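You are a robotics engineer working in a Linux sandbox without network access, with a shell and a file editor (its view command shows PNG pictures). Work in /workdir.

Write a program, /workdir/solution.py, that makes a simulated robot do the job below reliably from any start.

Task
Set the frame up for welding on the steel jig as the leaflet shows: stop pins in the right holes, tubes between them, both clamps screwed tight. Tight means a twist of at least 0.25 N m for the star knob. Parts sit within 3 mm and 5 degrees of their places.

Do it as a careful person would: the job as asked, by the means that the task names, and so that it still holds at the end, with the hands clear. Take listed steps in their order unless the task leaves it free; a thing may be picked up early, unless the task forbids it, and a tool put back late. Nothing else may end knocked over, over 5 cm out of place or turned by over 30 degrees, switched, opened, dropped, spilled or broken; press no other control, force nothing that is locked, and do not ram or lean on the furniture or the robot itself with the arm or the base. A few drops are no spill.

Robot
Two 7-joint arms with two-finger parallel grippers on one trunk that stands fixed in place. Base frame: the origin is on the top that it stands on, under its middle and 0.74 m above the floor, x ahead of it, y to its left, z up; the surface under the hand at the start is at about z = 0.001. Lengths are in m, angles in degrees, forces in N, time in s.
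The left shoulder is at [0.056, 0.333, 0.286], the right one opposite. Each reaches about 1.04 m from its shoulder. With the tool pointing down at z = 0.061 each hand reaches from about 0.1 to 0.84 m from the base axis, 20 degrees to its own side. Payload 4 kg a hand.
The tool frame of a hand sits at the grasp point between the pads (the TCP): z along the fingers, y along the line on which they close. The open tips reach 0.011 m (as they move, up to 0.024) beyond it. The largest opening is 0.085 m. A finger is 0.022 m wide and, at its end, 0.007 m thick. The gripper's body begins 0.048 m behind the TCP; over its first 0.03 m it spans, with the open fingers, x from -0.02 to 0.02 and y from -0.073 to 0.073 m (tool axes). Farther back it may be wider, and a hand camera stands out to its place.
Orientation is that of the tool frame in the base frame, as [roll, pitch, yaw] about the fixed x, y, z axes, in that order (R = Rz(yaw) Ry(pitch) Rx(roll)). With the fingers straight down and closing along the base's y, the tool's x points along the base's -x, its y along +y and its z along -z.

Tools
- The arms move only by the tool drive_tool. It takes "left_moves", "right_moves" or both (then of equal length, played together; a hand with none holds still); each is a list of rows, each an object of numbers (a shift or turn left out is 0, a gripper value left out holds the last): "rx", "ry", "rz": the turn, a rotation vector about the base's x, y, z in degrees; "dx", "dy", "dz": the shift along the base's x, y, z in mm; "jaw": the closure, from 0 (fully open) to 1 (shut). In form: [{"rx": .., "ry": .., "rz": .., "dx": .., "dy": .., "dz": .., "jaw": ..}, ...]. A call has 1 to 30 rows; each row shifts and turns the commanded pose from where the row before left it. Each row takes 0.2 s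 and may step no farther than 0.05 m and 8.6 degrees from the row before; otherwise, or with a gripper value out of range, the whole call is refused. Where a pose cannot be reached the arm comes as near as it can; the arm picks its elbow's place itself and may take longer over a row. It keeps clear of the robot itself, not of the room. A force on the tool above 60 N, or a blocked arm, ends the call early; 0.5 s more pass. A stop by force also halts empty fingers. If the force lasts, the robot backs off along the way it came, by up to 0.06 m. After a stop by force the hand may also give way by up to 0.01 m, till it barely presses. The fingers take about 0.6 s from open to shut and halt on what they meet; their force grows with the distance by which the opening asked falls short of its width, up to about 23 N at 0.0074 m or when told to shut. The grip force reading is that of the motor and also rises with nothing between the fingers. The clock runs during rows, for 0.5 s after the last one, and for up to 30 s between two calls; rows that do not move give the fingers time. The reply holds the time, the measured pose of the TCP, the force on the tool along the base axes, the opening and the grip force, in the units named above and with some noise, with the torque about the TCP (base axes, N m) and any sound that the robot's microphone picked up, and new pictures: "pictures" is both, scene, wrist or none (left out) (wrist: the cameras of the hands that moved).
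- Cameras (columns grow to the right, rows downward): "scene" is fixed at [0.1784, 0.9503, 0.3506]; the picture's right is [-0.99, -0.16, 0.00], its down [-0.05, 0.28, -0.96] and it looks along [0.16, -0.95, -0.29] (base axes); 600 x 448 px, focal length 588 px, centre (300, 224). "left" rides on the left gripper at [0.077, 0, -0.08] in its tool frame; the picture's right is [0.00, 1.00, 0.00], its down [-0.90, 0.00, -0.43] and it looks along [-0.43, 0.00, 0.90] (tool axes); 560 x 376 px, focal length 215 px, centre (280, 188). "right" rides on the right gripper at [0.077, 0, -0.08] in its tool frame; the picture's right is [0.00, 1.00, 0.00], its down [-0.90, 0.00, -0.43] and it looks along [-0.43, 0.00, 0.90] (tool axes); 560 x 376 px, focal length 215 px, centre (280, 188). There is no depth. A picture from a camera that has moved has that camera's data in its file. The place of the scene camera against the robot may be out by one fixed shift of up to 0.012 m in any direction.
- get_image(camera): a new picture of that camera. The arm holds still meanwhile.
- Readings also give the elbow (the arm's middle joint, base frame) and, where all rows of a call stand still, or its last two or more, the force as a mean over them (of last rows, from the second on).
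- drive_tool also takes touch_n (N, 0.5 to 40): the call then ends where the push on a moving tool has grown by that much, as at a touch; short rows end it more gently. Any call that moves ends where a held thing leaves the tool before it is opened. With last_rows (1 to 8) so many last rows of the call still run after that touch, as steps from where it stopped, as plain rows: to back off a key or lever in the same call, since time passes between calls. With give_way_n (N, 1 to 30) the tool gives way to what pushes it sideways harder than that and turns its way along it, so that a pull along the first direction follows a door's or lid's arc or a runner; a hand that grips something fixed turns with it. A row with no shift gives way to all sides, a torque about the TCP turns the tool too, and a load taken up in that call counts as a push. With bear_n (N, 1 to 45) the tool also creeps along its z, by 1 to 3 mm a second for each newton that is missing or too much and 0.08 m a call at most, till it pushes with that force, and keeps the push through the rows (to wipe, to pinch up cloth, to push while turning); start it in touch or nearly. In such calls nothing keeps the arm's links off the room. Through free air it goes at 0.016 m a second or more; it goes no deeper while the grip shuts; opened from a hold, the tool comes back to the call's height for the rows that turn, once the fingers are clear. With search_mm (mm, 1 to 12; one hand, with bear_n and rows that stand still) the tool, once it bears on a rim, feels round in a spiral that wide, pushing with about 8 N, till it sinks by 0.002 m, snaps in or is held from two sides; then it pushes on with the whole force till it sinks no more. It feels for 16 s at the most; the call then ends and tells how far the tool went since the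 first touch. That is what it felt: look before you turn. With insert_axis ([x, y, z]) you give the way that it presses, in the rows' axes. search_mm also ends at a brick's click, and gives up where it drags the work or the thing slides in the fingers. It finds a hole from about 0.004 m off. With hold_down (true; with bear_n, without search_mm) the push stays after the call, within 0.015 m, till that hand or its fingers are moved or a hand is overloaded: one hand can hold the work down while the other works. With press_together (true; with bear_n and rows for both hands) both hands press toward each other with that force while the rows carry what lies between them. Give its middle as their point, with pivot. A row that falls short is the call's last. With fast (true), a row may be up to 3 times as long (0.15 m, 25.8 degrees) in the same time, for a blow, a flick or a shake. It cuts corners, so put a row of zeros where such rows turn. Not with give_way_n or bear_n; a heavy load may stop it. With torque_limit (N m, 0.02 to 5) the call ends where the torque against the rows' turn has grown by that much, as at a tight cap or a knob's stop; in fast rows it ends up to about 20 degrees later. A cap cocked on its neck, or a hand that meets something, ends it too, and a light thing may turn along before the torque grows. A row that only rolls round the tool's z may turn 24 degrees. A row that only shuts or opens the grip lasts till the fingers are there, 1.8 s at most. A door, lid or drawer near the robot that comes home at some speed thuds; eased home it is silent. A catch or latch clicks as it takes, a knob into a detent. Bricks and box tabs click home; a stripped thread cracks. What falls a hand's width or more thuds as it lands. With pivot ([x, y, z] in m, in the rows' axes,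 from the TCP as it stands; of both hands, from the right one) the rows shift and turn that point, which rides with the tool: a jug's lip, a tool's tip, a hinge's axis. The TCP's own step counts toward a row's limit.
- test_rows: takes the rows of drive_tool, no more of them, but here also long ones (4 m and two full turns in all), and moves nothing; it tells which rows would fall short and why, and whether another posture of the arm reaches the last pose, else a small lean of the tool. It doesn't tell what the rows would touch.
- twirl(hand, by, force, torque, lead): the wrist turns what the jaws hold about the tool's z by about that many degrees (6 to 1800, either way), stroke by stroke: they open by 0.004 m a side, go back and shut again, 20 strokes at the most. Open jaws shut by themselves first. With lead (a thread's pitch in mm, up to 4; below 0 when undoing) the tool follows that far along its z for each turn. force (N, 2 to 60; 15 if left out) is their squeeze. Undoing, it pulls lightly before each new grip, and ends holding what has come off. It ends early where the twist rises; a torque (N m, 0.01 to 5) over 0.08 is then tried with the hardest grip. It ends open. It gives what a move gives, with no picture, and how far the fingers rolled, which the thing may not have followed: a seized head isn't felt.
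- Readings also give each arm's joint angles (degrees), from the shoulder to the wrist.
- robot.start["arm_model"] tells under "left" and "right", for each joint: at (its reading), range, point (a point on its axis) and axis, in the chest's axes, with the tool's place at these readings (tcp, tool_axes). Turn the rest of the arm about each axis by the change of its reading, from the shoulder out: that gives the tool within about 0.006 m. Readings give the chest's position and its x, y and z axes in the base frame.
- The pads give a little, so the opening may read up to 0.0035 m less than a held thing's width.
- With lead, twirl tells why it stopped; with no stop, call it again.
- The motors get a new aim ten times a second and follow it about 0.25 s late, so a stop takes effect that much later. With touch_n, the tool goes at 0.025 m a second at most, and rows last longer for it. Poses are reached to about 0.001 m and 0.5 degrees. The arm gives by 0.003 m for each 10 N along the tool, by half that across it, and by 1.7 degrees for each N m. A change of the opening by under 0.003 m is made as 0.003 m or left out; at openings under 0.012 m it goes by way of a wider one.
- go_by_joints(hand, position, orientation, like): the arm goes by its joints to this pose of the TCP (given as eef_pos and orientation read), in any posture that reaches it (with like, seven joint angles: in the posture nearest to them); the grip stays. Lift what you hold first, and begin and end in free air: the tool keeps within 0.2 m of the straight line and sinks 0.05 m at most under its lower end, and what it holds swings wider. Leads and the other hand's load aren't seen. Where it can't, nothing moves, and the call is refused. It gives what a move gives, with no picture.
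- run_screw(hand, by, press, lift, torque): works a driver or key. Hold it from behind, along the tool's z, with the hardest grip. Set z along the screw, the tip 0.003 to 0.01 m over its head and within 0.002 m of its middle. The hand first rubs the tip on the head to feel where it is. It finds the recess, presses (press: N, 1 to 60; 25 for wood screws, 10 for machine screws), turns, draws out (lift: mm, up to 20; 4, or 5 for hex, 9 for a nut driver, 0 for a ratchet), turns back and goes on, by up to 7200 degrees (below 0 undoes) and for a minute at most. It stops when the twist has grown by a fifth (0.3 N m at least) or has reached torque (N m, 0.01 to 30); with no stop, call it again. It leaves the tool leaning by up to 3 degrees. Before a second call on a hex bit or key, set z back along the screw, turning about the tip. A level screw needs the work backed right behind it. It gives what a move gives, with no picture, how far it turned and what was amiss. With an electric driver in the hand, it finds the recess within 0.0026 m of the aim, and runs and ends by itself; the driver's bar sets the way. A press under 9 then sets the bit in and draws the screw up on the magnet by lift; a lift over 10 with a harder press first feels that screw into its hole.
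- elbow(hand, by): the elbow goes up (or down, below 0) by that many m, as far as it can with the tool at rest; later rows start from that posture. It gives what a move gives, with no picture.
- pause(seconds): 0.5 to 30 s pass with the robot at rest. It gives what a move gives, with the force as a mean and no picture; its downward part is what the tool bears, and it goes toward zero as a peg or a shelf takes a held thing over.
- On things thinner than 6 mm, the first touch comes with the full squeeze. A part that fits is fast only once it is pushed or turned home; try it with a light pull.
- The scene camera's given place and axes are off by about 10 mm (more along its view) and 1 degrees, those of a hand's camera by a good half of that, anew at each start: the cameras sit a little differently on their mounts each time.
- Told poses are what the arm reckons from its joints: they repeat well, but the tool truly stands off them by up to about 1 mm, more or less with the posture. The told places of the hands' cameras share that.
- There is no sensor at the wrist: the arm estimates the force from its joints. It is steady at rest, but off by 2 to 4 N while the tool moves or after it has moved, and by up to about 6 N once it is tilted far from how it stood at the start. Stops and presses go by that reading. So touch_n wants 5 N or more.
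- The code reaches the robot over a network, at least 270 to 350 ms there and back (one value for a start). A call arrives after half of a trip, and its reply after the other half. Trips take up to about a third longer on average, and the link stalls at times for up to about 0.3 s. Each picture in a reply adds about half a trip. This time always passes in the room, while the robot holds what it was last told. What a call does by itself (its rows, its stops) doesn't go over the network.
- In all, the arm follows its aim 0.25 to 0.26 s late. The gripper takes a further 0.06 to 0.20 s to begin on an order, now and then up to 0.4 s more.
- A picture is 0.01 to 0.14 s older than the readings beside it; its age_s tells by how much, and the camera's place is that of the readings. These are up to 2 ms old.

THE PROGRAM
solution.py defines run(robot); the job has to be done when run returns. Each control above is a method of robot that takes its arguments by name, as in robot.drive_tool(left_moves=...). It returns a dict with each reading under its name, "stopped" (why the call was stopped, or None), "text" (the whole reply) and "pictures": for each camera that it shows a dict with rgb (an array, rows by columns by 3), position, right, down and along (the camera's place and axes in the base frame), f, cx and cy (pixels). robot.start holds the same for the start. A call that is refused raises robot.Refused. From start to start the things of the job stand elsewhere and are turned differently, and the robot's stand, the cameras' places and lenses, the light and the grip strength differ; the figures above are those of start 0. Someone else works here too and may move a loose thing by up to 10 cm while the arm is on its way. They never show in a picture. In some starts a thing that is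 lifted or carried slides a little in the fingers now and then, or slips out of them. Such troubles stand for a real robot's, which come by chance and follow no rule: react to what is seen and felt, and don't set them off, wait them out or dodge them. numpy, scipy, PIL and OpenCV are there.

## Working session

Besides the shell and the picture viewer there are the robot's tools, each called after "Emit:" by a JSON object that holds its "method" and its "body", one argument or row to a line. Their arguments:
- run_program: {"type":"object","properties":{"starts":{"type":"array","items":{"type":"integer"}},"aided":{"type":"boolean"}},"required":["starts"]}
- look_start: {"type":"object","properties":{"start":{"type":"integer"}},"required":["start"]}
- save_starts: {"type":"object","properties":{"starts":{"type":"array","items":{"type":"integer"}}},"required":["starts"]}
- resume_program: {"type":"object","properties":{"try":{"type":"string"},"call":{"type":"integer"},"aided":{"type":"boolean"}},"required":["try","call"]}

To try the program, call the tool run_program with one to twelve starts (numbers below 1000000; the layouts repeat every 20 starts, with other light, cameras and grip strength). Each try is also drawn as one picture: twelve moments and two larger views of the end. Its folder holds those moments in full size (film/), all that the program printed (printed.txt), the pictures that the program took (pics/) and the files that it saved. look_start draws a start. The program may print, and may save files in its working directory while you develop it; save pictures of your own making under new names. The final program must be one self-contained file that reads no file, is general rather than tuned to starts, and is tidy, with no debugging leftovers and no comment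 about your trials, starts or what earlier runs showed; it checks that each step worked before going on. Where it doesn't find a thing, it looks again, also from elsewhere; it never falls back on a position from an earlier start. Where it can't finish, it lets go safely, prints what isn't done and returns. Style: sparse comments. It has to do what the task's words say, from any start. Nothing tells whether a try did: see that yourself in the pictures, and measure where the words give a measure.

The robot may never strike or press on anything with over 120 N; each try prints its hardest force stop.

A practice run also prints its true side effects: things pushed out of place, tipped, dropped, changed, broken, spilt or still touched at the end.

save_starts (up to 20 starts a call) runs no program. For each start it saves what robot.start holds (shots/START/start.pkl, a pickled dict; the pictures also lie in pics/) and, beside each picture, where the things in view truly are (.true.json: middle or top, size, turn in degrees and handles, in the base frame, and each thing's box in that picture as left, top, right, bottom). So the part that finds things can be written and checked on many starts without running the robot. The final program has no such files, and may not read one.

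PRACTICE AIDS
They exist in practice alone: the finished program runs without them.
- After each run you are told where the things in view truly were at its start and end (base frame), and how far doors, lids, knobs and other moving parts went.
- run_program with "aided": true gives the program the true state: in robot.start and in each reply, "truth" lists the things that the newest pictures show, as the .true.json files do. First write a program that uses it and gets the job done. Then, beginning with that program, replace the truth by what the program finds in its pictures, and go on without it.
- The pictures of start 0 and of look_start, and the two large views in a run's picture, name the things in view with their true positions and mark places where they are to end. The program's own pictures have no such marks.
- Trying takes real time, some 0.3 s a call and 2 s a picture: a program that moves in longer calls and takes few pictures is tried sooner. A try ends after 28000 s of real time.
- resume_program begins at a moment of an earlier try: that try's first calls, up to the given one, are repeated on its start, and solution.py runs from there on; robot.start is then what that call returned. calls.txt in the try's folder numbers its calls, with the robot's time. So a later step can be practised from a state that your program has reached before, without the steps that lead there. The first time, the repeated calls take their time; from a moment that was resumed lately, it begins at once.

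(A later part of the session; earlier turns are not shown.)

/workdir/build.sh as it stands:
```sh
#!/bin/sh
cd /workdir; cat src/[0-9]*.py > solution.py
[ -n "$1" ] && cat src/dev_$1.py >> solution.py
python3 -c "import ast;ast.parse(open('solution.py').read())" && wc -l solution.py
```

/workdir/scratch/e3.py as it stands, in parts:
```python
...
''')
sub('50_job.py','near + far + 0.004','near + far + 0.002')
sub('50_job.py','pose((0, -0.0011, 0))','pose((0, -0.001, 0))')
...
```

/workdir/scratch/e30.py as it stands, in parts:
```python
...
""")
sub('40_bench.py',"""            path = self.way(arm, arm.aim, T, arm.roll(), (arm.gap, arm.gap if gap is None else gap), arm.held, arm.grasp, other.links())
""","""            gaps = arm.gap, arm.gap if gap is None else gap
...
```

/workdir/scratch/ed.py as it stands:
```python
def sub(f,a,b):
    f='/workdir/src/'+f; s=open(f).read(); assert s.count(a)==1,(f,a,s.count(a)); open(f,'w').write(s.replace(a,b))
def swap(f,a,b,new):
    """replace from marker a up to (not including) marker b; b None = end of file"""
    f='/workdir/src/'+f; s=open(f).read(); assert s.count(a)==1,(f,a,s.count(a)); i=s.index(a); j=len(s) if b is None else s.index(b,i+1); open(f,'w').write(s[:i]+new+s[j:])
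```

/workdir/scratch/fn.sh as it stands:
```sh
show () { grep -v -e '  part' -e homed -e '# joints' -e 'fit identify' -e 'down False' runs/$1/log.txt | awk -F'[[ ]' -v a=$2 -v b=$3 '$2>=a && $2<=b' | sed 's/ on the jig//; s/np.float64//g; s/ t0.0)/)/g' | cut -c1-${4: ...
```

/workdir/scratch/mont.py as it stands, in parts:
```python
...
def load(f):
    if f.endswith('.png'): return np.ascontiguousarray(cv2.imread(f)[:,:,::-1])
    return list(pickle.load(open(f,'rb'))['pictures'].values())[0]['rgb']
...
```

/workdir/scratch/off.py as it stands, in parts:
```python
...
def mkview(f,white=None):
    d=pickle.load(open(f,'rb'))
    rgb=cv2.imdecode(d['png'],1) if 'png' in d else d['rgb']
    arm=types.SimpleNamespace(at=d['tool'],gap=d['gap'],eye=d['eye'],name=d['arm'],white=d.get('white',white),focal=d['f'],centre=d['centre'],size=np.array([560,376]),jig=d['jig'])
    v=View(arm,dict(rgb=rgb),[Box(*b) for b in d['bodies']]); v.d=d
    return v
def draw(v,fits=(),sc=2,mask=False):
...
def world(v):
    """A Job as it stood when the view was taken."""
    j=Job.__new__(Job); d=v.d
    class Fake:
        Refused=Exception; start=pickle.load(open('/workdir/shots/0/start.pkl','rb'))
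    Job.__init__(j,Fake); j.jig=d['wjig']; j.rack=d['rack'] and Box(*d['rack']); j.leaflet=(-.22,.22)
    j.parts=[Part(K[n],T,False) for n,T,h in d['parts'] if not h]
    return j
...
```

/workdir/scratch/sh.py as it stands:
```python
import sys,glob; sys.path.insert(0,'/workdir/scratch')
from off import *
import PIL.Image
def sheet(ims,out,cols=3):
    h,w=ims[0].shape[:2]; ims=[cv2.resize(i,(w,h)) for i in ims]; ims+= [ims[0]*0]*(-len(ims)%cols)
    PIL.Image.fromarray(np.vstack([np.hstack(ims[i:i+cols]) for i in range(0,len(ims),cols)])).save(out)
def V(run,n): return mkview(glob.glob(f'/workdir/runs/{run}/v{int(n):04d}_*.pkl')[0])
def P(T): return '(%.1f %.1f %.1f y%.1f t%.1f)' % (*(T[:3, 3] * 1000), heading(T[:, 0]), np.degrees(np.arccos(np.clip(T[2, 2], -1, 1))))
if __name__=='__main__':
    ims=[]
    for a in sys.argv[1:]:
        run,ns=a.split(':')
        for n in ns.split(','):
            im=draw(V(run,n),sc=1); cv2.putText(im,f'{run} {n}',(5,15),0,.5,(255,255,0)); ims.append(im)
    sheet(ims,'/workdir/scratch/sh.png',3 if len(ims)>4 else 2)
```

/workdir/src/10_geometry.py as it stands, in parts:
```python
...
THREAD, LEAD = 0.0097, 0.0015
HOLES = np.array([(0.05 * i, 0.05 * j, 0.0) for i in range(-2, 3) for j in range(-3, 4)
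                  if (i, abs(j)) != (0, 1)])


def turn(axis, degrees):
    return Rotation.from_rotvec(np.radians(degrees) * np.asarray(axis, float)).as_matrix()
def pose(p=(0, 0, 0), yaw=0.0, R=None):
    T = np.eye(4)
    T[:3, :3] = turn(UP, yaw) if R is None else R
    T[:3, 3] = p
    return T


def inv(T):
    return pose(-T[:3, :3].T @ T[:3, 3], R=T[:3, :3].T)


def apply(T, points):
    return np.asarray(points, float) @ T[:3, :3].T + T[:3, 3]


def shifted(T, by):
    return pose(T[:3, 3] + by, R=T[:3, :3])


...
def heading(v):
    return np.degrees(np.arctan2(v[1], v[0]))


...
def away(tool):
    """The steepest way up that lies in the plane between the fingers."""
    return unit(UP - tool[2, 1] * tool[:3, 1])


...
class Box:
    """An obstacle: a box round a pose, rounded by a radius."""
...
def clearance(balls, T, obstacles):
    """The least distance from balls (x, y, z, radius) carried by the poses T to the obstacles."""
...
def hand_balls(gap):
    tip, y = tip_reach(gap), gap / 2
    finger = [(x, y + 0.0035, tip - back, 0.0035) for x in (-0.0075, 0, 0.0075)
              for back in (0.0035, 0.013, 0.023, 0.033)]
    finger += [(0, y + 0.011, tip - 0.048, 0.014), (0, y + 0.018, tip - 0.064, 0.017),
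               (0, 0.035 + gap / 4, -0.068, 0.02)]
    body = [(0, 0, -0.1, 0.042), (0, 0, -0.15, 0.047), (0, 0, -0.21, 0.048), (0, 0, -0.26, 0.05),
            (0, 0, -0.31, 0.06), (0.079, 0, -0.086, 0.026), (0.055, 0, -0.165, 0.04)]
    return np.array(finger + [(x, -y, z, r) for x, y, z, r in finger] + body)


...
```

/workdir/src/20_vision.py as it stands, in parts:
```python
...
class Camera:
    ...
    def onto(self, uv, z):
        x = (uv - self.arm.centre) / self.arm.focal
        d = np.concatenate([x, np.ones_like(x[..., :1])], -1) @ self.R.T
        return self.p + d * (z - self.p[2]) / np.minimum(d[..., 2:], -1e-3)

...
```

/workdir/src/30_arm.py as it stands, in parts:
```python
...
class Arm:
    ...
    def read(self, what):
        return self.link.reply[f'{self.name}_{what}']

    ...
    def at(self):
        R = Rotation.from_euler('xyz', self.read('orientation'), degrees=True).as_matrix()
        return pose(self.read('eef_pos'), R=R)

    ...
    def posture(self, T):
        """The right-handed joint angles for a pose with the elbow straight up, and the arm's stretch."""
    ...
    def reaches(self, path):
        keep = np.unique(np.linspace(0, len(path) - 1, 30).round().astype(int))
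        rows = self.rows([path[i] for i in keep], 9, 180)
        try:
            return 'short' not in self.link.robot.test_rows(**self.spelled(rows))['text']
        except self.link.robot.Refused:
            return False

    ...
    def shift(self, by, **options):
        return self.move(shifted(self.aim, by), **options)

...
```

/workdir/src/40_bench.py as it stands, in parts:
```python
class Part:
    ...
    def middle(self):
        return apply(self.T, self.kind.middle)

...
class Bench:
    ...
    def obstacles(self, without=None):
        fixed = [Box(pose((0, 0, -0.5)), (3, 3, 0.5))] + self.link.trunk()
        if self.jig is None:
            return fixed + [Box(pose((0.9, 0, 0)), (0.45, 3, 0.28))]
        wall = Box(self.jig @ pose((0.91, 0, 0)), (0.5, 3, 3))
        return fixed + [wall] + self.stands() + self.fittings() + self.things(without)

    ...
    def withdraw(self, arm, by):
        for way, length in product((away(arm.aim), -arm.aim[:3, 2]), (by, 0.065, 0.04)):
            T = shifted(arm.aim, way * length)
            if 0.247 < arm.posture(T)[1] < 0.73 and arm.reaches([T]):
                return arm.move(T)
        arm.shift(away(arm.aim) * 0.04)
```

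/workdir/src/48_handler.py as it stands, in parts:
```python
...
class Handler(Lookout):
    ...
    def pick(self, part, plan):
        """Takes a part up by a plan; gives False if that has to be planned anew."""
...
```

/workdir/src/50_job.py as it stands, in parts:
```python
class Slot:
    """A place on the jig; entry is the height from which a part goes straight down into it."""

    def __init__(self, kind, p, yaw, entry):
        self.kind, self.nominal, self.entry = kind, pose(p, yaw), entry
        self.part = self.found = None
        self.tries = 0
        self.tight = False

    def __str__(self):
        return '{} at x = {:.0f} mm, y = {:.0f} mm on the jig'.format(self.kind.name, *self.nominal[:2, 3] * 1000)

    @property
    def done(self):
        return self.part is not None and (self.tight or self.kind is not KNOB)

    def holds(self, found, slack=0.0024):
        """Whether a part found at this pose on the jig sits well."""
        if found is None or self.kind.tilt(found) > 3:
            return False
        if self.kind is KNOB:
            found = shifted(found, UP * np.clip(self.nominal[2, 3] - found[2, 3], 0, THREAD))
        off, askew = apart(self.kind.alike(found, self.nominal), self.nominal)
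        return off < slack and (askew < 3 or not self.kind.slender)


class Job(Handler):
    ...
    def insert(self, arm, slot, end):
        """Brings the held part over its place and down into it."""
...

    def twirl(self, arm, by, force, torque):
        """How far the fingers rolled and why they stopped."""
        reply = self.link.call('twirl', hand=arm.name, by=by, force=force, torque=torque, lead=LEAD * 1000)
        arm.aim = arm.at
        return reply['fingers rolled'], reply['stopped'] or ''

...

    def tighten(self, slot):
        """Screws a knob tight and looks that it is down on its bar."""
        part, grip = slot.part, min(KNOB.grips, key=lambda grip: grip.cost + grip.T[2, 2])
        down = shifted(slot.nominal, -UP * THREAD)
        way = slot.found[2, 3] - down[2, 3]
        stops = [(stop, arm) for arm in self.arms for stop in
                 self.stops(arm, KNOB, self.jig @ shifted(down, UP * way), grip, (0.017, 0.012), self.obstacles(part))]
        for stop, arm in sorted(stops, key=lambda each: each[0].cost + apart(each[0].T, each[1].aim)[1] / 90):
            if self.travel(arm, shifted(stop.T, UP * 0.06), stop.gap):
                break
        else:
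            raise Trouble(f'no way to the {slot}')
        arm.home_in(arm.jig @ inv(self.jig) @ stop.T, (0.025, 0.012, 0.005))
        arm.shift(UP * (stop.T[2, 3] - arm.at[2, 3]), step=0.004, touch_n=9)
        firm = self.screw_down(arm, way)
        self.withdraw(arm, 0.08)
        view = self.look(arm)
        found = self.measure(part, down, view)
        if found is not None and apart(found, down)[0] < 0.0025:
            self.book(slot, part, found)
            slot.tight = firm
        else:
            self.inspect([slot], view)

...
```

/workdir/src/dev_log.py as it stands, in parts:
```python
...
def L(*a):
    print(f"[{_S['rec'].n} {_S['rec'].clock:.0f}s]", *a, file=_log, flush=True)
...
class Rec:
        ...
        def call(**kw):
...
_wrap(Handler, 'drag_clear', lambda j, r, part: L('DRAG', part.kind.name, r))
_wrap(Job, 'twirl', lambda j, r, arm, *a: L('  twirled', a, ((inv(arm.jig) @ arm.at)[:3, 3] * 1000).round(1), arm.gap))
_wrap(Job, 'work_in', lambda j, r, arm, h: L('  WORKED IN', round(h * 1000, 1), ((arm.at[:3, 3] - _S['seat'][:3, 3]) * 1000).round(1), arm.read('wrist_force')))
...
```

```bash
cd /workdir && . scratch/fn.sh; show 022_start848 464 560 260 | grep -v "fit in_hand" | head -70; grep -l "hardest press" runs/0[12]*/log.txt; cat runs/022_start848/printed.txt
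```

```text
[466 966s]   view pick right [ 0.525 -0.454  0.196] [-29  30 -19 110  14  42  -6]
[466 966s]    fit spot cross tube (446.3 -439.9 0.0 y172.1) sh1.00 m0.97 ag0.95 ti0.98 
[471 972s]   in hand True (-0.3 0.0 26.8 y180.0 t180.0) jig (0.0 0.0 0.0 y-0.0)
[471 972s] pick True gap 0.025 [0.8, 0.6, 2.9]
[473 975s]   # drive_tool ['stopped in row 6 (right hand): the held thing left the tool; the commanded pose is now the measured one']
[473 975s] TROUBLE in travel : the cross tube slipped out
[478 980s]   view seek right [ 0.539 -0.41   0.296] [-29  21 -24 101  10  60   1]
[478 980s]   sightings 4 [('(456.4 -373.5 30.2 y169.6 t177.6)', (0.86)), ('(452.4 -384.9 22.9 y169.1 t85.7)', (0.77))]
[482 992s]   view find_near right [ 0.457 -0.294  0.259] [ -7  21  -1 108   1  51  96]
[482 992s]   sightings 4 [('(455.5 -372.4 27.1 y170.2 t179.1)', (0.93)), ('(454.9 -389.8 11.2 y169.5 t103.5)', (0.86))]
[482 992s]    fit levelled cross tube (455.3 -372.9 25.0 y170.4 t180.0) sh1.00 m0.95 ag0.90 ti0.94 
[482 992s] SEEK cross tube [ 0.442 -0.41   0.121] ('(455.3 -372.9 25.0 y170.4 t180.0)', '')
[485 1004s]   view inspect right [0.316 0.043 0.277] [ 31  29 -22  93  12  61  94]
[485 1004s]    fit measure long tube (307.7 4.4 35.0 y-90.3) sh1.00 m0.88 ag0.77 ti0.95 
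[485 1004s] INSPECT [('long ', '(1.1 -1.4 0.0 y0.0)'), ('long ', '(0.6 -0.8 -0.0 y-0.3)'), ('short', '(0.2 -0.2 25.0 y179.8 t180.0)'), ('short', '(-0.9 -0.1 -0.0 y-0.0)')]
[485 1004s] == cross tube at x = 0 mm, y = 0 mm try 2 cpu 201
[485 1004s] plan cross tube (455.3 -372.9 25.0 y170.4 t180.0) None
[485 1004s] DETOUR cross tube (455.3 -372.9 25.0 y170.4 t180.0) ('right', 'pick', '(461.9 -374.1 37.6 y-9.6 t165.0)', 'drop', '(477.2 -375.7 33.0 y-131.9 t126.5)', 'gap', 0.037, 'cost', (11.1), 'G', array([-0.007, -0.   , -0.013]))
[488 1018s]   view pick right [ 0.557 -0.395  0.183] [  6  37  21  96 -13  65  10]
[488 1018s]    fit spot cross tube (455.2 -373.3 25.0 y170.5 t180.0) sh0.83 m0.93 ag0.88 ti0.89 
[493 1024s]   in hand True (-4.0 -0.0 14.3 y180.0 t15.0) jig (0.0 0.0 0.0 y-0.0)
[493 1024s] pick True gap 0.025 [0.9, -0.3, 1.1]
[496 1031s]   view set_down right [ 0.468 -0.484  0.134] [ -8  67  31  64 -40 111 -84]
[496 1031s]   in hand True (-3.6 0.1 15.6 y179.9 t13.8) jig (0.0 0.0 0.0 y-0.0)
[498 1035s]   down True [  95.8 -256.8  -27.8] [1.8, 2.2, 1.8]
[501 1040s]   # drive_tool ['the right wrist leant on something, up to 58 N', 'hardest press of base, trunk or arm so far: 58 N', 'stopped in row 2 (right hand): the arm was blocked (hand on something outside); the commanded pose is now the measured one']
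[501 1040s] TROUBLE in set_down : the right arm did not get there: stopped in row 2 (right hand): the arm was blocked (hand on something outside); the commanded pose is now the measured one
[503 1047s]   # drive_tool ['hardest press of base, trunk or arm so far: 58 N']
[504 1048s]   # drive_tool ['hardest press of base, trunk or arm so far: 58 N']
[504 1048s]   view inspect right [0.348 0.005 0.277] [ 67  20  -2 115  29  41 -90]
[504 1048s]    fit measure long tube (306.7 5.7 35.0 y-89.7) sh1.00 m0.59 ag0.47 ti0.88 
[504 1048s]    fit measure long tube (306.7 5.8 35.0 y-89.7) sh1.00 m0.58 ag0.47 ti0.88 
[506 1055s]   # drive_tool ['hardest press of base, trunk or arm so far: 58 N']
[508 1059s]   # drive_tool ['hardest press of base, trunk or arm so far: 58 N']
[508 1059s]   view inspect right [0.241 0.045 0.268] [ 51  22  -2 104   1  54  96]
[508 1059s] INSPECT [('long ', '(0.7 -1.7 -0.0 y-0.1)'), ('long ', '(0.5 -0.9 -0.0 y-0.1)'), ('short', '(-0.9 -0.2 25.0 y179.8 t180.0)'), ('short', '(-0.5 -0.2 -0.0 y0.1)')]
[508 1059s] == cross tube at x = 0 mm, y = 0 mm try 3 cpu 211
[508 1059s] plan cross tube (471.6 -364.4 24.6 y60.0 t127.9) None
[508 1059s] DETOUR cross tube (471.6 -364.4 24.6 y60.0 t127.9) ('right', 'pick', '(459.2 -334.3 37.5 y-120.0 t142.1)', 'drop', '(482.8 -385.9 33.6 y150.0 t128.0)', 'gap', 0.037, 'cost', (14.3), 'G', array([ 0.02 , -0.026,  0.013]))
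[510 1075s]   # drive_tool ['hardest press of base, trunk or arm so far: 58 N']
[511 1081s]   # drive_tool ['hardest press of base, trunk or arm so far: 58 N']
[513 1085s]   # drive_tool ['hardest press of base, trunk or arm so far: 58 N']
[513 1085s]   view pick right [ 0.37  -0.375  0.185] [ 22  24   1 142 -68 -30 -69]
[513 1085s]    fit spot cross tube (480.3 -368.9 28.1 y57.5 t130.4) sh1.00 m0.34 ag0.17 ti0.33 
[513 1085s]    fit spot cross tube (491.0 -374.2 22.5 y62.1 t123.7) sh0.67 m0.49 ag0.25 ti0.68 
[513 1085s]   SHUN pick right (459.2 -334.3 37.5 y-120.0 t142.1)
[515 1091s]   # drive_tool ['hardest press of base, trunk or arm so far: 58 N']
[517 1102s]   # drive_tool ['hardest press of base, trunk or arm so far: 58 N']
[517 1102s]   view seek right [ 0.442 -0.323  0.297] [  26   15    2  117   26   49 -101]
[517 1102s]   sightings 6 [('(490.9 -374.0 18.2 y-118.8 t101.4)', (0.85)), ('(483.2 -374.6 45.4 y64.9 t101.7)', (0.77))]
[519 1110s]   # drive_tool ['hardest press of base, trunk or arm so far: 58 N']
[520 1111s]   # drive_tool ['hardest press of base, trunk or arm so far: 58 N']
[520 1111s]   view find_near right [ 0.481 -0.447  0.257] [ -2  24   5 102  -3  54 -82]
[520 1111s]   sightings 4 [('(487.4 -374.8 18.2 y-117.9 t80.2)', (0.92)), ('(469.5 -355.3 18.0 y63.6 t99.6)', (0.77))]
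[520 1111s]    fit levelled cross tube (488.8 -373.9 12.5 y-118.6 t90.0) sh1.00 m0.88 ag0.88 ti0.86 
[520 1111s] SEEK cross tube [ 0.463 -0.359  0.017] ('(488.8 -373.9 12.5 y-118.6 t90.0)', '')
[520 1111s] TROUBLE in pick : the cross tube is not where it was
[522 1125s]   # drive_tool ['hardest press of base, trunk or arm so far: 58 N']
[523 1126s]   # drive_tool ['hardest press of base, trunk or arm so far: 58 N']
[523 1126s]   view inspect right [0.348 0.005 0.277] [ 54  21 -17 114  37  45 -97]
[523 1126s]    fit measure long tube (307.7 4.6 35.0 y-90.2) sh1.00 m0.79 ag0.78 ti0.88 
[523 1126s] INSPECT [('long ', '(0.7 -1.8 -0.0 y-0.1)'), ('long ', '(0.7 -0.6 0.0 y-0.3)'), ('short', '(-1.3 -0.3 25.0 y179.8 t180.0)'), ('short', '(-0.3 -0.3 -0.0 y-0.1)')]
[523 1126s] == cross tube at x = 0 mm, y = 0 mm try 4 cpu 236
[523 1126s] plan cross tube (488.8 -373.9 12.5 y-118.6 t90.0) None
[523 1126s] DETOUR cross tube (488.8 -373.9 12.5 y-118.6 t90.0) ('right', 'pick', '(468.2 -385.5 38.5 y61.4 t180.0)', 'drop', '(461.0 -385.9 33.6 y30.0 t128.0)', 'gap', 0.037, 'cost', (9.9), 'G', array([0.02 , 0.026, 0.012]))
[525 1134s]   # drive_tool ['hardest press of base, trunk or arm so far: 58 N']
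[527 1138s]   # drive_tool ['hardest press of base, trunk or arm so far: 58 N']
[527 1138s]   view pick right [ 0.511 -0.319  0.208] [ -9  28  -1 108   1  44  68]
[527 1138s]    fit spot cross tube (489.5 -373.4 12.5 y-118.2 t90.0) sh1.00 m0.93 ag0.93 ti0.81 
[529 1140s]   # drive_tool ['hardest press of base, trunk or arm so far: 58 N']
runs/022_start848/log.txt
clock 1892.2 calls 707 ['162:the stop pin slipped out', '285:the long tube slipped out', '381:the long tube is not where it was', '473:the cross tube slipped out', '501:the right arm did not get there: stopped in row 2 (right han', '520:the cross tube is not where it was']
```

```bash
cd /workdir && ls runs/022_start848/film | head -20; cat > scratch/t25.py <<'E'
import sys; sys.path.insert(0,'/workdir/scratch')
from sh import *
v=V('022_start848',496); T=v.tool; print(T, 'jig',v.d['wjig'][:3,3], v.d['leaflet'])
print('wrist',apply(T,(0,0,-.3097)),'away',away(T))
ims=[draw(V('022_start848',n),sc=1) for n in (496,513,517,520)]
import PIL.Image
for c in ('scene','right'): ims.append(np.array(PIL.Image.open(f'/workdir/shots/8/pics/000_{c}.png').convert('RGB')))
sheet(ims,'scratch/sh.png',2)
E
ls shots/8/pics; python3 scratch/t25.py
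```

```text
00_0s.png
01_54s.png
02_104s.png
03_159s.png
04_257s.png
05_401s.png
06_629s.png
07_834s.png
08_1031s.png
09_1205s.png
10_1564s.png
11_1892s.png
000_left.json
000_left.png
000_left.true.json
000_right.json
000_right.png
000_right.true.json
000_scene.json
000_scene.png
000_scene.true.json
[[-0.655 -0.533 -0.536  0.477]
 [-0.74   0.306  0.599 -0.376]
 [-0.155  0.789 -0.595  0.092]
 [ 0.     0.     0.     1.   ]] jig [0.382 0.005 0.035] (np.float64(-0.23999999999999963), np.float64(0.20000000000000037))
wrist [ 0.643 -0.562  0.276] away [ 0.684 -0.393  0.614]
```

View /workdir/scratch/sh.png

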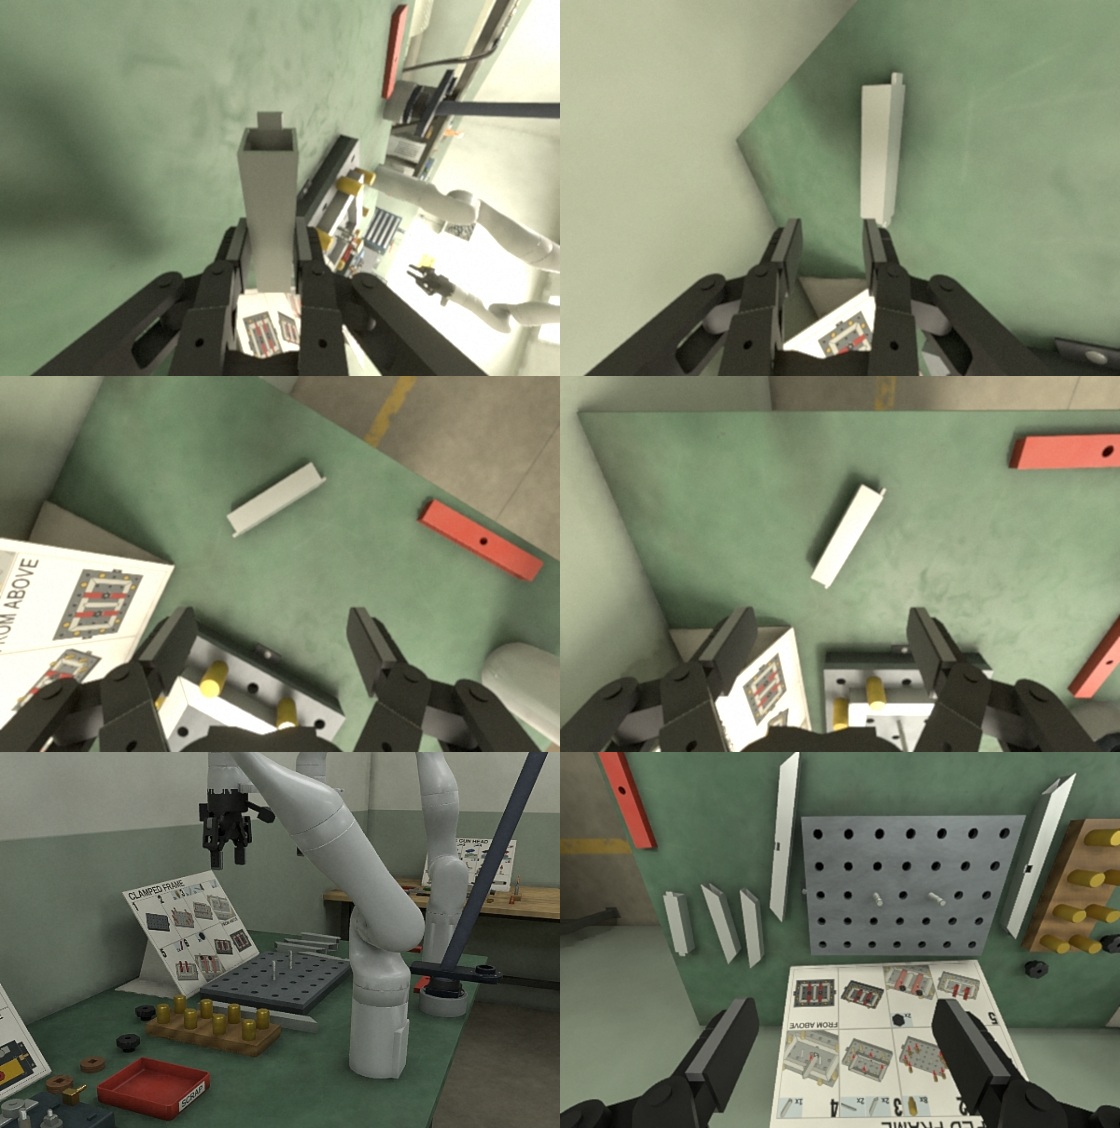

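```bash
cd /workdir && cat > scratch/t26.py <<'E'
import sys; sys.path.insert(0,'/workdir/scratch')
from sh import *
v=V('022_start848',520); J=inv(v.d['wjig'])
print(apply(J,v.onto(np.array([[20,35.],[113,252],[300,36]]),0)))
v=V('022_start848',517); print(apply(J,v.onto(np.array([[100,5.],[48,124]]),0)))
v=V('022_start848',513); print(apply(J,v.onto(np.array([[177,141.],[214,218]]),0)))
# green extent in x for many layouts
for run in sorted(glob.glob('/workdir/runs/022_*')):
    f=sorted(glob.glob(run+'/v*.pkl'))[-1]; d=pickle.load(open(f,'rb'))
    cells=np.dstack([*np.mgrid[-0.55:0.42:0.005, -0.65:0.8:0.005]])
    bare=np.unpackbits(d['bare'])[:cells.shape[0]*cells.shape[1]].reshape(cells.shape[:2]).astype(bool)
    b=ndimage.binary_opening(bare,iterations=2); c=cells[b]
    print(run[-9:],d['wjig'][:2,3].round(3),heading(d['wjig'][:,0]).round(1),'x',c[:,0].min().round(3),c[:,0].max().round(3),'right part x max',c[c[:,1]<-0.3,0].max().round(3),'y',c[:,1].min().round(3),c[:,1].max().round(3))
E
python3 scratch/t26.py; python3 - <<'E'
import pickle,numpy as np
s=pickle.load(open('/workdir/shots/8/start.pkl','rb')); m=s['arm_model']['right']
for k,v in m.items(): print(k,np.round(v,3).tolist())
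E
```

```text
[[ 0.361 -0.5   -0.035]
 [ 0.359 -0.222 -0.035]
 [ 0.08  -0.498 -0.035]]
[[ 0.368 -0.393 -0.035]
 [ 0.364 -0.222 -0.035]]
[[ 0.36  -0.494 -0.035]
 [ 0.358 -0.342 -0.035]]
start1050 [ 0.331 -0.145] 0.0 x -0.43 0.365 right part x max 0.365 y -0.5 0.65
start1151 [0.381 0.055] 0.0 x -0.43 0.365 right part x max 0.365 y -0.51 0.8
_start141 [0.381 0.105] 0.1 x -0.43 0.365 right part x max 0.365 y -0.5 0.68
_start242 [ 0.381 -0.095] 0.0 x -0.43 0.365 right part x max 0.365 y -0.5 0.745
_start343 [0.381 0.005] 0.1 x -0.43 0.365 right part x max 0.365 y -0.5 0.665
2_start40 [0.381 0.005] -0.0 x -0.43 0.365 right part x max 0.26 y -0.5 0.8
_start444 [0.381 0.005] 0.0 x -0.43 0.365 right part x max 0.265 y -0.495 0.67
_start545 [0.382 0.104] -0.1 x -0.43 0.365 right part x max 0.365 y -0.5 0.71
_start646 [0.281 0.006] 0.2 x -0.435 0.365 right part x max 0.365 y -0.5 0.8
_start747 [ 0.381 -0.095] 0.1 x -0.43 0.365 right part x max 0.365 y -0.5 0.585
_start848 [0.382 0.005] 0.0 x -0.435 0.365 right part x max 0.365 y -0.5 0.8
_start949 [ 0.381 -0.295] 0.1 x -0.43 0.365 right part x max 0.365 y -0.5 0.725
at [20.97, 9.93, -19.29, 87.12, 3.28, 83.52, 139.67]
range [[-175.0, 175.0], [-126.0, 126.0], [-175.0, 175.0], [2.0, 145.0], [-175.0, 175.0], [-117.0, 117.0], [-175.0, 175.0]]
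point [[0.06, -0.33, -0.128], [0.062, -0.335, 0.0], [0.098, -0.328, 0.207], [0.128, -0.31, 0.415], [0.282, -0.171, 0.392], [0.362, -0.103, 0.38], [0.362, -0.103, 0.212]]
axis [[0.0, 0.0, 1.0], [-0.358, 0.934, 0.0], [-0.161, -0.062, -0.985], [-0.642, 0.765, 0.057], [-0.757, -0.644, 0.113], [-0.648, 0.762, 0.0], [0.0, 0.0, 1.0]]Traceback (most recent call last):
  File "<stdin>", line 3, in <module>
    return _wrapfunc(a, 'round', decimals=decimals, out=out)
    return _wrapit(obj, method, *args, **kwds)
    result = getattr(arr, method)(*args, **kwds)
numpy._core._exceptions._UFuncOutputCastingError: Cannot cast ufunc 'multiply' output from dtype('float64') to dtype('bool') with casting rule 'same_kind'
```

View /workdir/runs/022_start848/film/08_1031s.png

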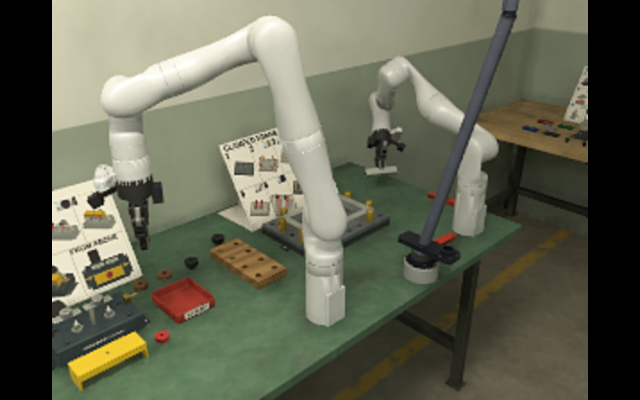

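```bash
cd /workdir && python3 - <<'E'
import sys; sys.path.insert(0,'/workdir/scratch')
from ed import *
sub('40_bench.py',"""            return fixed + [Box(pose((0.9, 0, 0)), (0.45, 3, 0.28))]
        wall = Box(self.jig @ pose((0.91, 0, 0)), (0.5, 3, 3))
""","""            return fixed + [Box(pose((0.95, 0, 0)), (0.5, 3, 0.28)), Box(pose((1.12, 0, 0)), (0.5, 3, 3))]
        wall = Box(self.jig @ pose((0.85, 0, 0)), (0.5, 3, 3))
""")
sub('40_bench.py',"""        for way, length in product((away(arm.aim), -arm.aim[:3, 2]), (by, 0.065, 0.04)):
            T = shifted(arm.aim, way * length)
            if 0.247 < arm.posture(T)[1] < 0.73 and arm.reaches([T]):
""","""        for way, length in product((away(arm.aim), -arm.aim[:3, 2]), (by, 0.06, 0.04)):
            T = shifted(arm.aim, way * length)
            if 0.247 < arm.posture(T)[1] < 0.73 and clearance(WRIST, T, self.obstacles()) > 0 and arm.reaches([T]):
""")
sub('10_geometry.py',"""    body = [(0, 0, -0.1, 0.042), (0, 0, -0.15, 0.047), (0, 0, -0.21, 0.048), (0, 0, -0.26, 0.05),
            (0, 0, -0.31, 0.06), (0.079, 0, -0.086, 0.026), (0.055, 0, -0.165, 0.04)]
    return np.array(finger + [(x, -y, z, r) for x, y, z, r in finger] + body)
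""","""    return np.vstack([finger, np.multiply(finger, (1, -1, 1, 1)), WRIST])
""")
sub('10_geometry.py',"""                  if (i, abs(j)) != (0, 1)])
""","""                  if (i, abs(j)) != (0, 1)])
WRIST = np.array([(0, 0, -0.1, 0.042), (0, 0, -0.15, 0.047), (0, 0, -0.21, 0.048), (0, 0, -0.26, 0.05),
                  (0, 0, -0.31, 0.06), (0.079, 0, -0.086, 0.026), (0.055, 0, -0.165, 0.04)])
""")
E
cat > scratch/t27.py <<'E'
import sys; sys.path.insert(0,'/workdir/scratch')
from sh import *
# how near did the hand come to the true wall at the saved views?
out=[]
for f in glob.glob('/workdir/runs/02[0-9]_*/v*.pkl'):
    d=pickle.load(open(f,'rb'))
    if d['wjig'] is None: jx=None
    b=hand_balls(d['gap']); x=(apply(d['tool'],b[:,:3])[:,0]+b[:,3]).max()
    out.append((x-(d['wjig'][0,3] if d['wjig'] is not None else .281),f[14:]))
out.sort(reverse=True); print(len(out),[(round(a,3),b) for a,b in out[:14]])
E
python3 scratch/t27.py; grep -h "hardest\|leant" runs/*/log.txt | cut -d' ' -f3- | sort | uniq -c | sort -rn | head
```

```text
2900 [(np.float64(0.375), '021_start6/v0490_seek.pkl'), (np.float64(0.375), '021_start6/v0910_seek.pkl'), (np.float64(0.362), '022_start1151/v0140_survey.pkl'), (np.float64(0.36), '021_start6/v0225_pick.pkl'), (np.float64(0.357), '021_start6/v0185_seek.pkl'), (np.float64(0.357), '021_start6/v0233_insert.pkl'), (np.float64(0.353), '021_start6/v0243_place.pkl'), (np.float64(0.339), '020_start34/v0411_pick.pkl'), (np.float64(0.332), '022_start1050/v0398_pick.pkl'), (np.float64(0.33), '021_start6/v0197_seek.pkl'), (np.float64(0.328), '022_start343/v0489_pick.pkl'), (np.float64(0.327), '020_start23/v0459_pick.pkl'), (np.float64(0.324), '021_start6/v0182_find_near.pkl'), (np.float64(0.321), '022_start848/v0496_set_down.pkl')]
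    133   # drive_tool ['hardest press of base, trunk or arm so far: 58 N']
      2   # twirl ['hardest press of base, trunk or arm so far: 58 N', 'fingers rolled: 720.0', 'strokes: 5']
      1   # twirl ['hardest press of base, trunk or arm so far: 58 N', 'fingers rolled: 9.0', 'strokes: 2', 'stopped: the twist at the wrist rose to the torque asked for']
      1   # twirl ['hardest press of base, trunk or arm so far: 58 N', 'fingers rolled: 830.0', 'strokes: 6']
      1   # twirl ['hardest press of base, trunk or arm so far: 58 N', 'fingers rolled: 810.0', 'strokes: 6']
      1   # twirl ['hardest press of base, trunk or arm so far: 58 N', 'fingers rolled: 606.0', 'strokes: 6', 'stopped: the twist at the wrist rose to the torque asked for']
      1   # twirl ['hardest press of base, trunk or arm so far: 58 N', 'fingers rolled: 553.0', 'strokes: 6', 'stopped: the twist at the wrist rose to the torque asked for']
      1   # twirl ['hardest press of base, trunk or arm so far: 58 N', 'fingers rolled: 45.0', 'strokes: 2']
      1   # twirl ['hardest press of base, trunk or arm so far: 58 N', 'fingers rolled: 45.0', 'strokes: 1']
      1   # twirl ['hardest press of base, trunk or arm so far: 58 N', 'fingers rolled: 15.0', 'strokes: 2', 'stopped: the twist at the wrist rose to the torque asked for']
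```

```bash
cd /workdir && cat > scratch/t28.py <<'E'
import sys; sys.path.insert(0,'/workdir/scratch')
from sh import *
from multiprocessing import Pool
def one(run):
    out=[]
    for f in sorted(glob.glob(f'{run}/v*_pick.pkl')):
        d=pickle.load(open(f,'rb'))
        k=d['slots'].index(None) if None in d['slots'] else None
        if k not in (8,9,12,13,14,15,16) or k in [o[0] for o in out]: continue
        v=mkview(f); j=world(v); j.leaflet=d['leaflet']
        j.bare=np.unpackbits(d['bare'])[:j.bare.size].reshape(j.bare.shape).astype(bool)
        slot=j.slots[k]; loose=[p for i,p in enumerate(j.parts) if i not in d['slots'] and p.kind is slot.kind]
        p=min(loose,key=lambda p:np.linalg.norm(p.middle[:2]-v.tool[:2,3]))
        x=apply(inv(j.jig),p.middle)[0]
        if x<0.12: continue
        plan=j.plan(p,p.T,j.jig@slot.nominal)
        out.append((k,p.kind.name,round(x,3),plan and (plan.arm.name,round(plan.cost,1),round(np.degrees(np.arccos(-plan.pick.T[2,2]))))))
    return run[-13:],out
with Pool(2) as p:
    for r,o in p.map(one,sorted(glob.glob('/workdir/runs/02[02]_start*'))): print(r,str([x for x in o if x[3] is None or x[2]>.19]).replace('np.float64',''))
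E
python3 scratch/t28.py
```

```text
s/020_start18 []
s/020_start19 []
s/020_start20 []
s/020_start21 []
s/020_start22 []
s/020_start23 [(16, 'star knob', (0.259), ('left', (0.6), 0))]
s/020_start24 []
s/020_start25 []
s/020_start26 []
s/020_start28 []
s/020_start34 [(15, 'star knob', (0.235), ('left', (0.6), 0))]
s/020_start37 []
022_start1050 [(15, 'star knob', (0.262), ('left', (0.9), 0))]
022_start1151 [(16, 'star knob', (0.244), ('left', (1.5), 0))]
/022_start141 []
/022_start242 []
/022_start343 [(16, 'star knob', (0.261), ('left', (0.6), 0))]
s/022_start40 []
/022_start444 []
/022_start545 []
/022_start646 []
/022_start747 []
/022_start848 []
/022_start949 []
```

```bash
cd /workdir && for f in runs/022_*/log.txt; do echo "--- $f $(tail -1 $f)"; grep -E "TROUBLE|DETOUR|no travel|REFUSED|OUT|DRAG|WORKED|missing|in hand False|TIGHT.*False|try [3-9]|# (drive|twirl).*(thud|click|sound|heard)" $f | sed 's/np.float64//g; s/ t0.0)/)/g; s/ on the jig//' | cut -c1-150; done | grep -v "missing \[\]"
```

```text
--- runs/022_start1050/log.txt [481 1249s] end, cpu 56
--- runs/022_start1151/log.txt [615 1549s] end, cpu 113
[428 801s] TROUBLE in travel : the cross tube slipped out
[439 826s] DETOUR cross tube (441.6 -232.4 12.5 y-16.7 t90.0) ('right', 'pick', '(438.0 -244.4 38.5 y-16.7 t180.0)', 'drop', '(470.9 -287.5 33.6 y180.
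[461 873s] == cross tube at x = 0 mm, y = 0 mm try 3 cpu 94
--- runs/022_start141/log.txt [539 1409s] end, cpu 66
--- runs/022_start242/log.txt [509 1328s] end, cpu 79
[284 532s] TROUBLE in pick : the long tube is not where it was
--- runs/022_start343/log.txt [526 1380s] end, cpu 84
[97 212s] TROUBLE in travel : the stop pin slipped out
[370 679s] TROUBLE in pick : the cross tube is not where it was
--- runs/022_start40/log.txt [541 1342s] end, cpu 91
[112 247s] TROUBLE in travel : the stop pin slipped out
[329 591s]   in hand False (-0.6 -0.0 1.1 y180.0) jig (0.0 -0.1 0.0 y-0.0)
[456 806s] TROUBLE in pick : the star knob is not where it was
[510 1092s]   in hand False (0.1 0.0 31.6 y180.0 t180.0) jig (-0.1 0.1 0.0 y0.0)
--- runs/022_start444/log.txt [508 1284s] end, cpu 67
[98 210s] TROUBLE in travel : the stop pin slipped out
--- runs/022_start545/log.txt [529 1439s] end, cpu 103
[247 460s] TROUBLE in pick : the long tube is not where it was
[337 646s] TROUBLE in pick : the short tube is not where it was
[452 869s]   in hand False (0.2 0.0 32.1 y180.0 t180.0) jig (0.0 0.0 0.0 y0.0)
--- runs/022_start646/log.txt [538 1461s] end, cpu 67
[394 789s]   WORKED IN 1.5 [-0.2  0.3  0.6] [-0.4, -2.0, 3.0]
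[507 1208s]   in hand False (-0.9 0.0 32.8 y180.0 t180.0) jig (0.0 0.0 0.0 y0.0)
--- runs/022_start747/log.txt [518 1341s] end, cpu 80
[236 422s]   in hand False (-0.4 0.0 26.6 y180.0 t180.0) jig (0.1 0.1 0.0 y-0.0)
[253 473s] TROUBLE in pick : the long tube is not where it was
[371 686s]   WORKED IN 2.8 [ 0.7 -0.3 -0.3] [-1.3, -0.7, 1.5]
--- runs/022_start848/log.txt [707 1892s] end, cpu 270
[162 332s] TROUBLE in travel : the stop pin slipped out
[285 524s] TROUBLE in travel : the long tube slipped out
[293 539s] DETOUR long tube (369.0 238.4 25.0 y-178.0 t180.0) ('left', 'pick', '(435.7 240.7 37.6 y2.0 t165.0)', 'drop', '(161.7 181.8 33.0 y101.9 t12
[320 633s] == long tube at x = 74 mm, y = 0 mm try 3 cpu 109
[320 633s] DETOUR long tube (168.5 114.3 12.5 y-91.2 t90.0) ('right', 'pick', '(156.0 114.5 38.5 y88.8 t180.0)', 'drop', '(122.9 81.4 33.6 y120.0 t128
[343 712s] == long tube at x = 74 mm, y = 0 mm try 4 cpu 145
[381 806s] TROUBLE in pick : the long tube is not where it was
[473 975s] TROUBLE in travel : the cross tube slipped out
[485 1004s] DETOUR cross tube (455.3 -372.9 25.0 y170.4 t180.0) ('right', 'pick', '(461.9 -374.1 37.6 y-9.6 t165.0)', 'drop', '(477.2 -375.7 33.0 y-13
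[501 1040s] TROUBLE in set_down : the right arm did not get there: stopped in row 2 (right hand): the arm was blocked (hand on something outside); the
[508 1059s] == cross tube at x = 0 mm, y = 0 mm try 3 cpu 211
[508 1059s] DETOUR cross tube (471.6 -364.4 24.6 y60.0 t127.9) ('right', 'pick', '(459.2 -334.3 37.5 y-120.0 t142.1)', 'drop', '(482.8 -385.9 33.6 y15
[520 1111s] TROUBLE in pick : the cross tube is not where it was
[523 1126s] == cross tube at x = 0 mm, y = 0 mm try 4 cpu 236
[523 1126s] DETOUR cross tube (488.8 -373.9 12.5 y-118.6 t90.0) ('right', 'pick', '(468.2 -385.5 38.5 y61.4 t180.0)', 'drop', '(461.0 -385.9 33.6 y30.
[546 1170s] == cross tube at x = 0 mm, y = 0 mm try 5 cpu 253
[676 1632s]   in hand False (-0.2 0.0 32.6 y180.0 t180.0) jig (0.0 0.2 0.0 y0.0)
--- runs/022_start949/log.txt [527 1404s] end, cpu 61
[498 1263s] TIGHT star knob at x = 0 mm, y = -50 mm False (-0.5 -49.4 40.0 y24.1)
[512 1338s] TIGHT star knob at x = 0 mm, y = -50 mm False (0.0 -49.8 40.0 y22.7)
```

```bash
cd /workdir && . scratch/fn.sh; show 022_start949 455 530 200 | grep -E "twirl|TIGHT"; echo; grep -h -A1 "twirled (45" runs/022_*/log.txt | grep -c twirled; for f in runs/02[02]_*/log.txt; do echo -n "${f:5:13} "; grep -B1 "twirled (45" $f | grep -oE "rolled: [0-9]+|60, 0\.[0-9]+|rose to the torque" | sed 's/rolled: //; s/60, /@/; s/rose to the torque/T/' | tr '\n' ' '; echo; done
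```

```text
[455 945s]   # twirl ['fingers rolled: 541.0', 'strokes: 6', 'stopped: the twist at the wrist rose to the torque asked for']
[455 945s]   twirled (1080, 15, 0.4) [-0.3 50.6 76. ] 0.0596
[456 952s]   # twirl ['fingers rolled: 45.0', 'strokes: 1']
[456 952s]   twirled (45, 60, 0.5) [-0.2 50.1 75.8] 0.0588
[457 967s]   # twirl ['fingers rolled: 1.0', 'strokes: 2', 'stopped: the twist at the wrist rose to the torque asked for']
[457 967s]   twirled (45, 60, 0.4) [-0.1 49.8 75.4] 0.0608
[460 969s] TIGHT star knob at x = 0 mm, y = 50 mm True (-0.1 49.6 40.0 y26.4)
[490 1081s]   # twirl ['fingers rolled: 840.0', 'strokes: 6']
[490 1081s]   twirled (1080, 15, 0.4) [ -0.  -49.8  77.7] 0.0604
[491 1141s]   # twirl ['fingers rolled: 720.0', 'strokes: 5']
[491 1141s]   twirled (1080, 15, 0.4) [ -0.  -49.4  75.1] 0.06
[492 1213s]   # twirl ['fingers rolled: 573.0', 'strokes: 7', 'stopped: the twist at the wrist rose to the torque asked for']
[492 1213s]   twirled (1080, 15, 0.4) [ -0.1 -49.5  73.1] 0.0596
[493 1230s]   # twirl ['fingers rolled: 45.0', 'strokes: 2']
[493 1230s]   twirled (45, 60, 0.5) [ -1.9 -50.8  73. ] 0.0584
[494 1245s]   # twirl ['fingers rolled: 19.0', 'strokes: 2', 'stopped: the twist at the wrist rose to the torque asked for']
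[494 1245s]   twirled (45, 60, 0.4) [ -3.8 -50.1  72.8] 0.06
[495 1260s]   # twirl ['fingers rolled: 45.0', 'strokes: 2']
[495 1260s]   twirled (45, 60, 0.34) [ -4.  -46.5  73.3] 0.0596
[498 1263s] TIGHT star knob at x = 0 mm, y = -50 mm False (-0.5 -49.4 40.0 y24.1)
[506 1329s]   # twirl ['fingers rolled: 274.0', 'strokes: 3', 'stopped: the grip shut on nothing']
[506 1329s]   twirled ((399.91893156948476), 15, 0.4) [ 20.6 -22.5  77.5] 0.0
[507 1331s]   # twirl ['fingers rolled: 0.0', 'strokes: 0', 'stopped: the jaws are shut, and hold nothing']
[507 1331s]   twirled (45, 60, 0.5) [ 20.6 -22.5  77.5] 0.0
[508 1333s]   # twirl ['fingers rolled: 0.0', 'strokes: 0', 'stopped: the jaws are shut, and hold nothing']
[508 1333s]   twirled (45, 60, 0.4) [ 20.6 -22.5  77.5] 0.0
[509 1336s]   # twirl ['fingers rolled: 0.0', 'strokes: 0', 'stopped: the jaws are shut, and hold nothing']
[509 1336s]   twirled (45, 60, 0.34) [ 20.6 -22.5  77.5] 0.0
[512 1338s] TIGHT star knob at x = 0 mm, y = -50 mm False (0.0 -49.8 40.0 y22.7)
[520 1376s]   # twirl ['fingers rolled: 111.0', 'strokes: 4', 'stopped: the twist at the wrist rose to the torque asked for']
[520 1376s]   twirled ((400.09723576745114), 15, 0.4) [  0.2 -50.   74. ] 0.06
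[521 1384s]   # twirl ['fingers rolled: 45.0', 'strokes: 1']
[521 1384s]   twirled (45, 60, 0.5) [  0.3 -51.1  74.2] 0.0596
[522 1397s]   # twirl ['fingers rolled: 1.0', 'strokes: 2', 'stopped: the twist at the wrist rose to the torque asked for']
[522 1397s]   twirled (45, 60, 0.4) [ -0.5 -50.7  74.4] 0.0608
[525 1400s] TIGHT star knob at x = 0 mm, y = -50 mm True (0.1 -50.2 40.0 y20.4)

42
020_start18/l 1 T @0.5 0 T @0.5 
020_start19/l 1 T @0.5 0 T @0.5 
020_start20/l 45 @0.5 15 T @0.4 0 T @0.34 45 @0.5 1 T @0.4 
020_start21/l 0 T @0.5 1 T @0.5 
020_start22/l 1 T @0.5 1 T @0.5 
020_start23/l 23 T @0.5 1 T @0.4 1 T @0.5 
020_start24/l 1 T @0.5 1 T @0.5 
020_start25/l 45 @0.5 1 T @0.4 45 @0.5 19 T @0.4 1 T @0.34 
020_start26/l 1 T @0.5 0 T @0.5 
020_start28/l 28 T @0.5 0 T @0.4 1 T @0.5 
020_start34/l 1 T @0.5 0 T @0.5 
020_start37/l 19 T @0.5 1 T @0.4 1 T @0.5 
022_start1050 0 T @0.5 0 T @0.5 
022_start1151 1 T @0.5 9 T @0.5 
022_start141/ 1 T @0.5 1 T @0.5 
022_start242/ 1 T @0.5 1 T @0.5 
022_start343/ 1 T @0.5 1 T @0.5 
022_start40/l 1 T @0.5 1 T @0.5 
022_start444/ 21 T @0.5 1 T @0.4 45 @0.5 1 T @0.4 
022_start545/ 45 @0.5 19 T @0.4 0 T @0.34 45 @0.5 15 T @0.4 1 T @0.34 
022_start646/ 23 T @0.5 1 T @0.4 0 T @0.5 
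022_start747/ 1 T @0.5 1 T @0.5 
022_start848/ 45 @0.5 15 T @0.4 1 T @0.34 45 @0.5 9 T @0.4 
022_start949/ 45 @0.5 1 T @0.4 45 @0.5 19 T @0.4 45 @0.34 0 @0.5 0 @0.4 0 @0.34 45 @0.5 1 T @0.4 
```

```bash
cd /workdir && python3 - <<'E'
import sys; sys.path.insert(0,'/workdir/scratch')
from ed import *
swap('50_job.py',"    def twirl(self, arm, by, force, torque):","    def tighten(self, slot):",'''    def twirl(self, arm, axis, by, force, torque):
        """Turns a knob, then centres the hand on it again; gives how far the fingers rolled and why they stopped."""
        reply = self.link.call('twirl', hand=arm.name, by=by, force=force, torque=torque, lead=LEAD * 1000)
        arm.aim = arm.at
        back = (axis - arm.aim[:3, 3]) * (1, 1, 0)
        if 0.0015 < np.linalg.norm(back) < 0.008:
            arm.shift(back, step=0.003, touch_n=9)
        return reply['fingers rolled'], reply['stopped'] or ''

    def screw_down(self, arm, way):
        """Runs a knob down its thread; tells whether it then stands a twist well over the one asked for."""
        axis, left = arm.at[:3, 3], 360 * way / LEAD + 400
        force, torque = (15, 0.4) if way > 0.001 else (60, 0.3)
        while left > 30:
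            rolled, stopped = self.twirl(arm, axis, min(left, 1080), force, torque)
            left = 0 if stopped or rolled < 30 else left - rolled
        for torque in (0.5, 0.4, 0.34, 0.34):
            rolled, stopped = self.twirl(arm, axis, 45, 60, torque)
            if 'rose to the torque' in stopped and rolled < 15:
                return True
        return False

''')
s=open('/workdir/src/dev_log.py').read()
s=s.replace("lambda j, r, arm, *a: L('  twirled', a,","lambda j, r, arm, axis, *a: L('  twirled', a,")
open('/workdir/src/dev_log.py','w').write(s)
E
./build.sh log; python3 -c "import solution"; grep -nE '^.{121,}$' src/[0-9]*.py | cut -c1-100
```

```text
1968 solution.py
```

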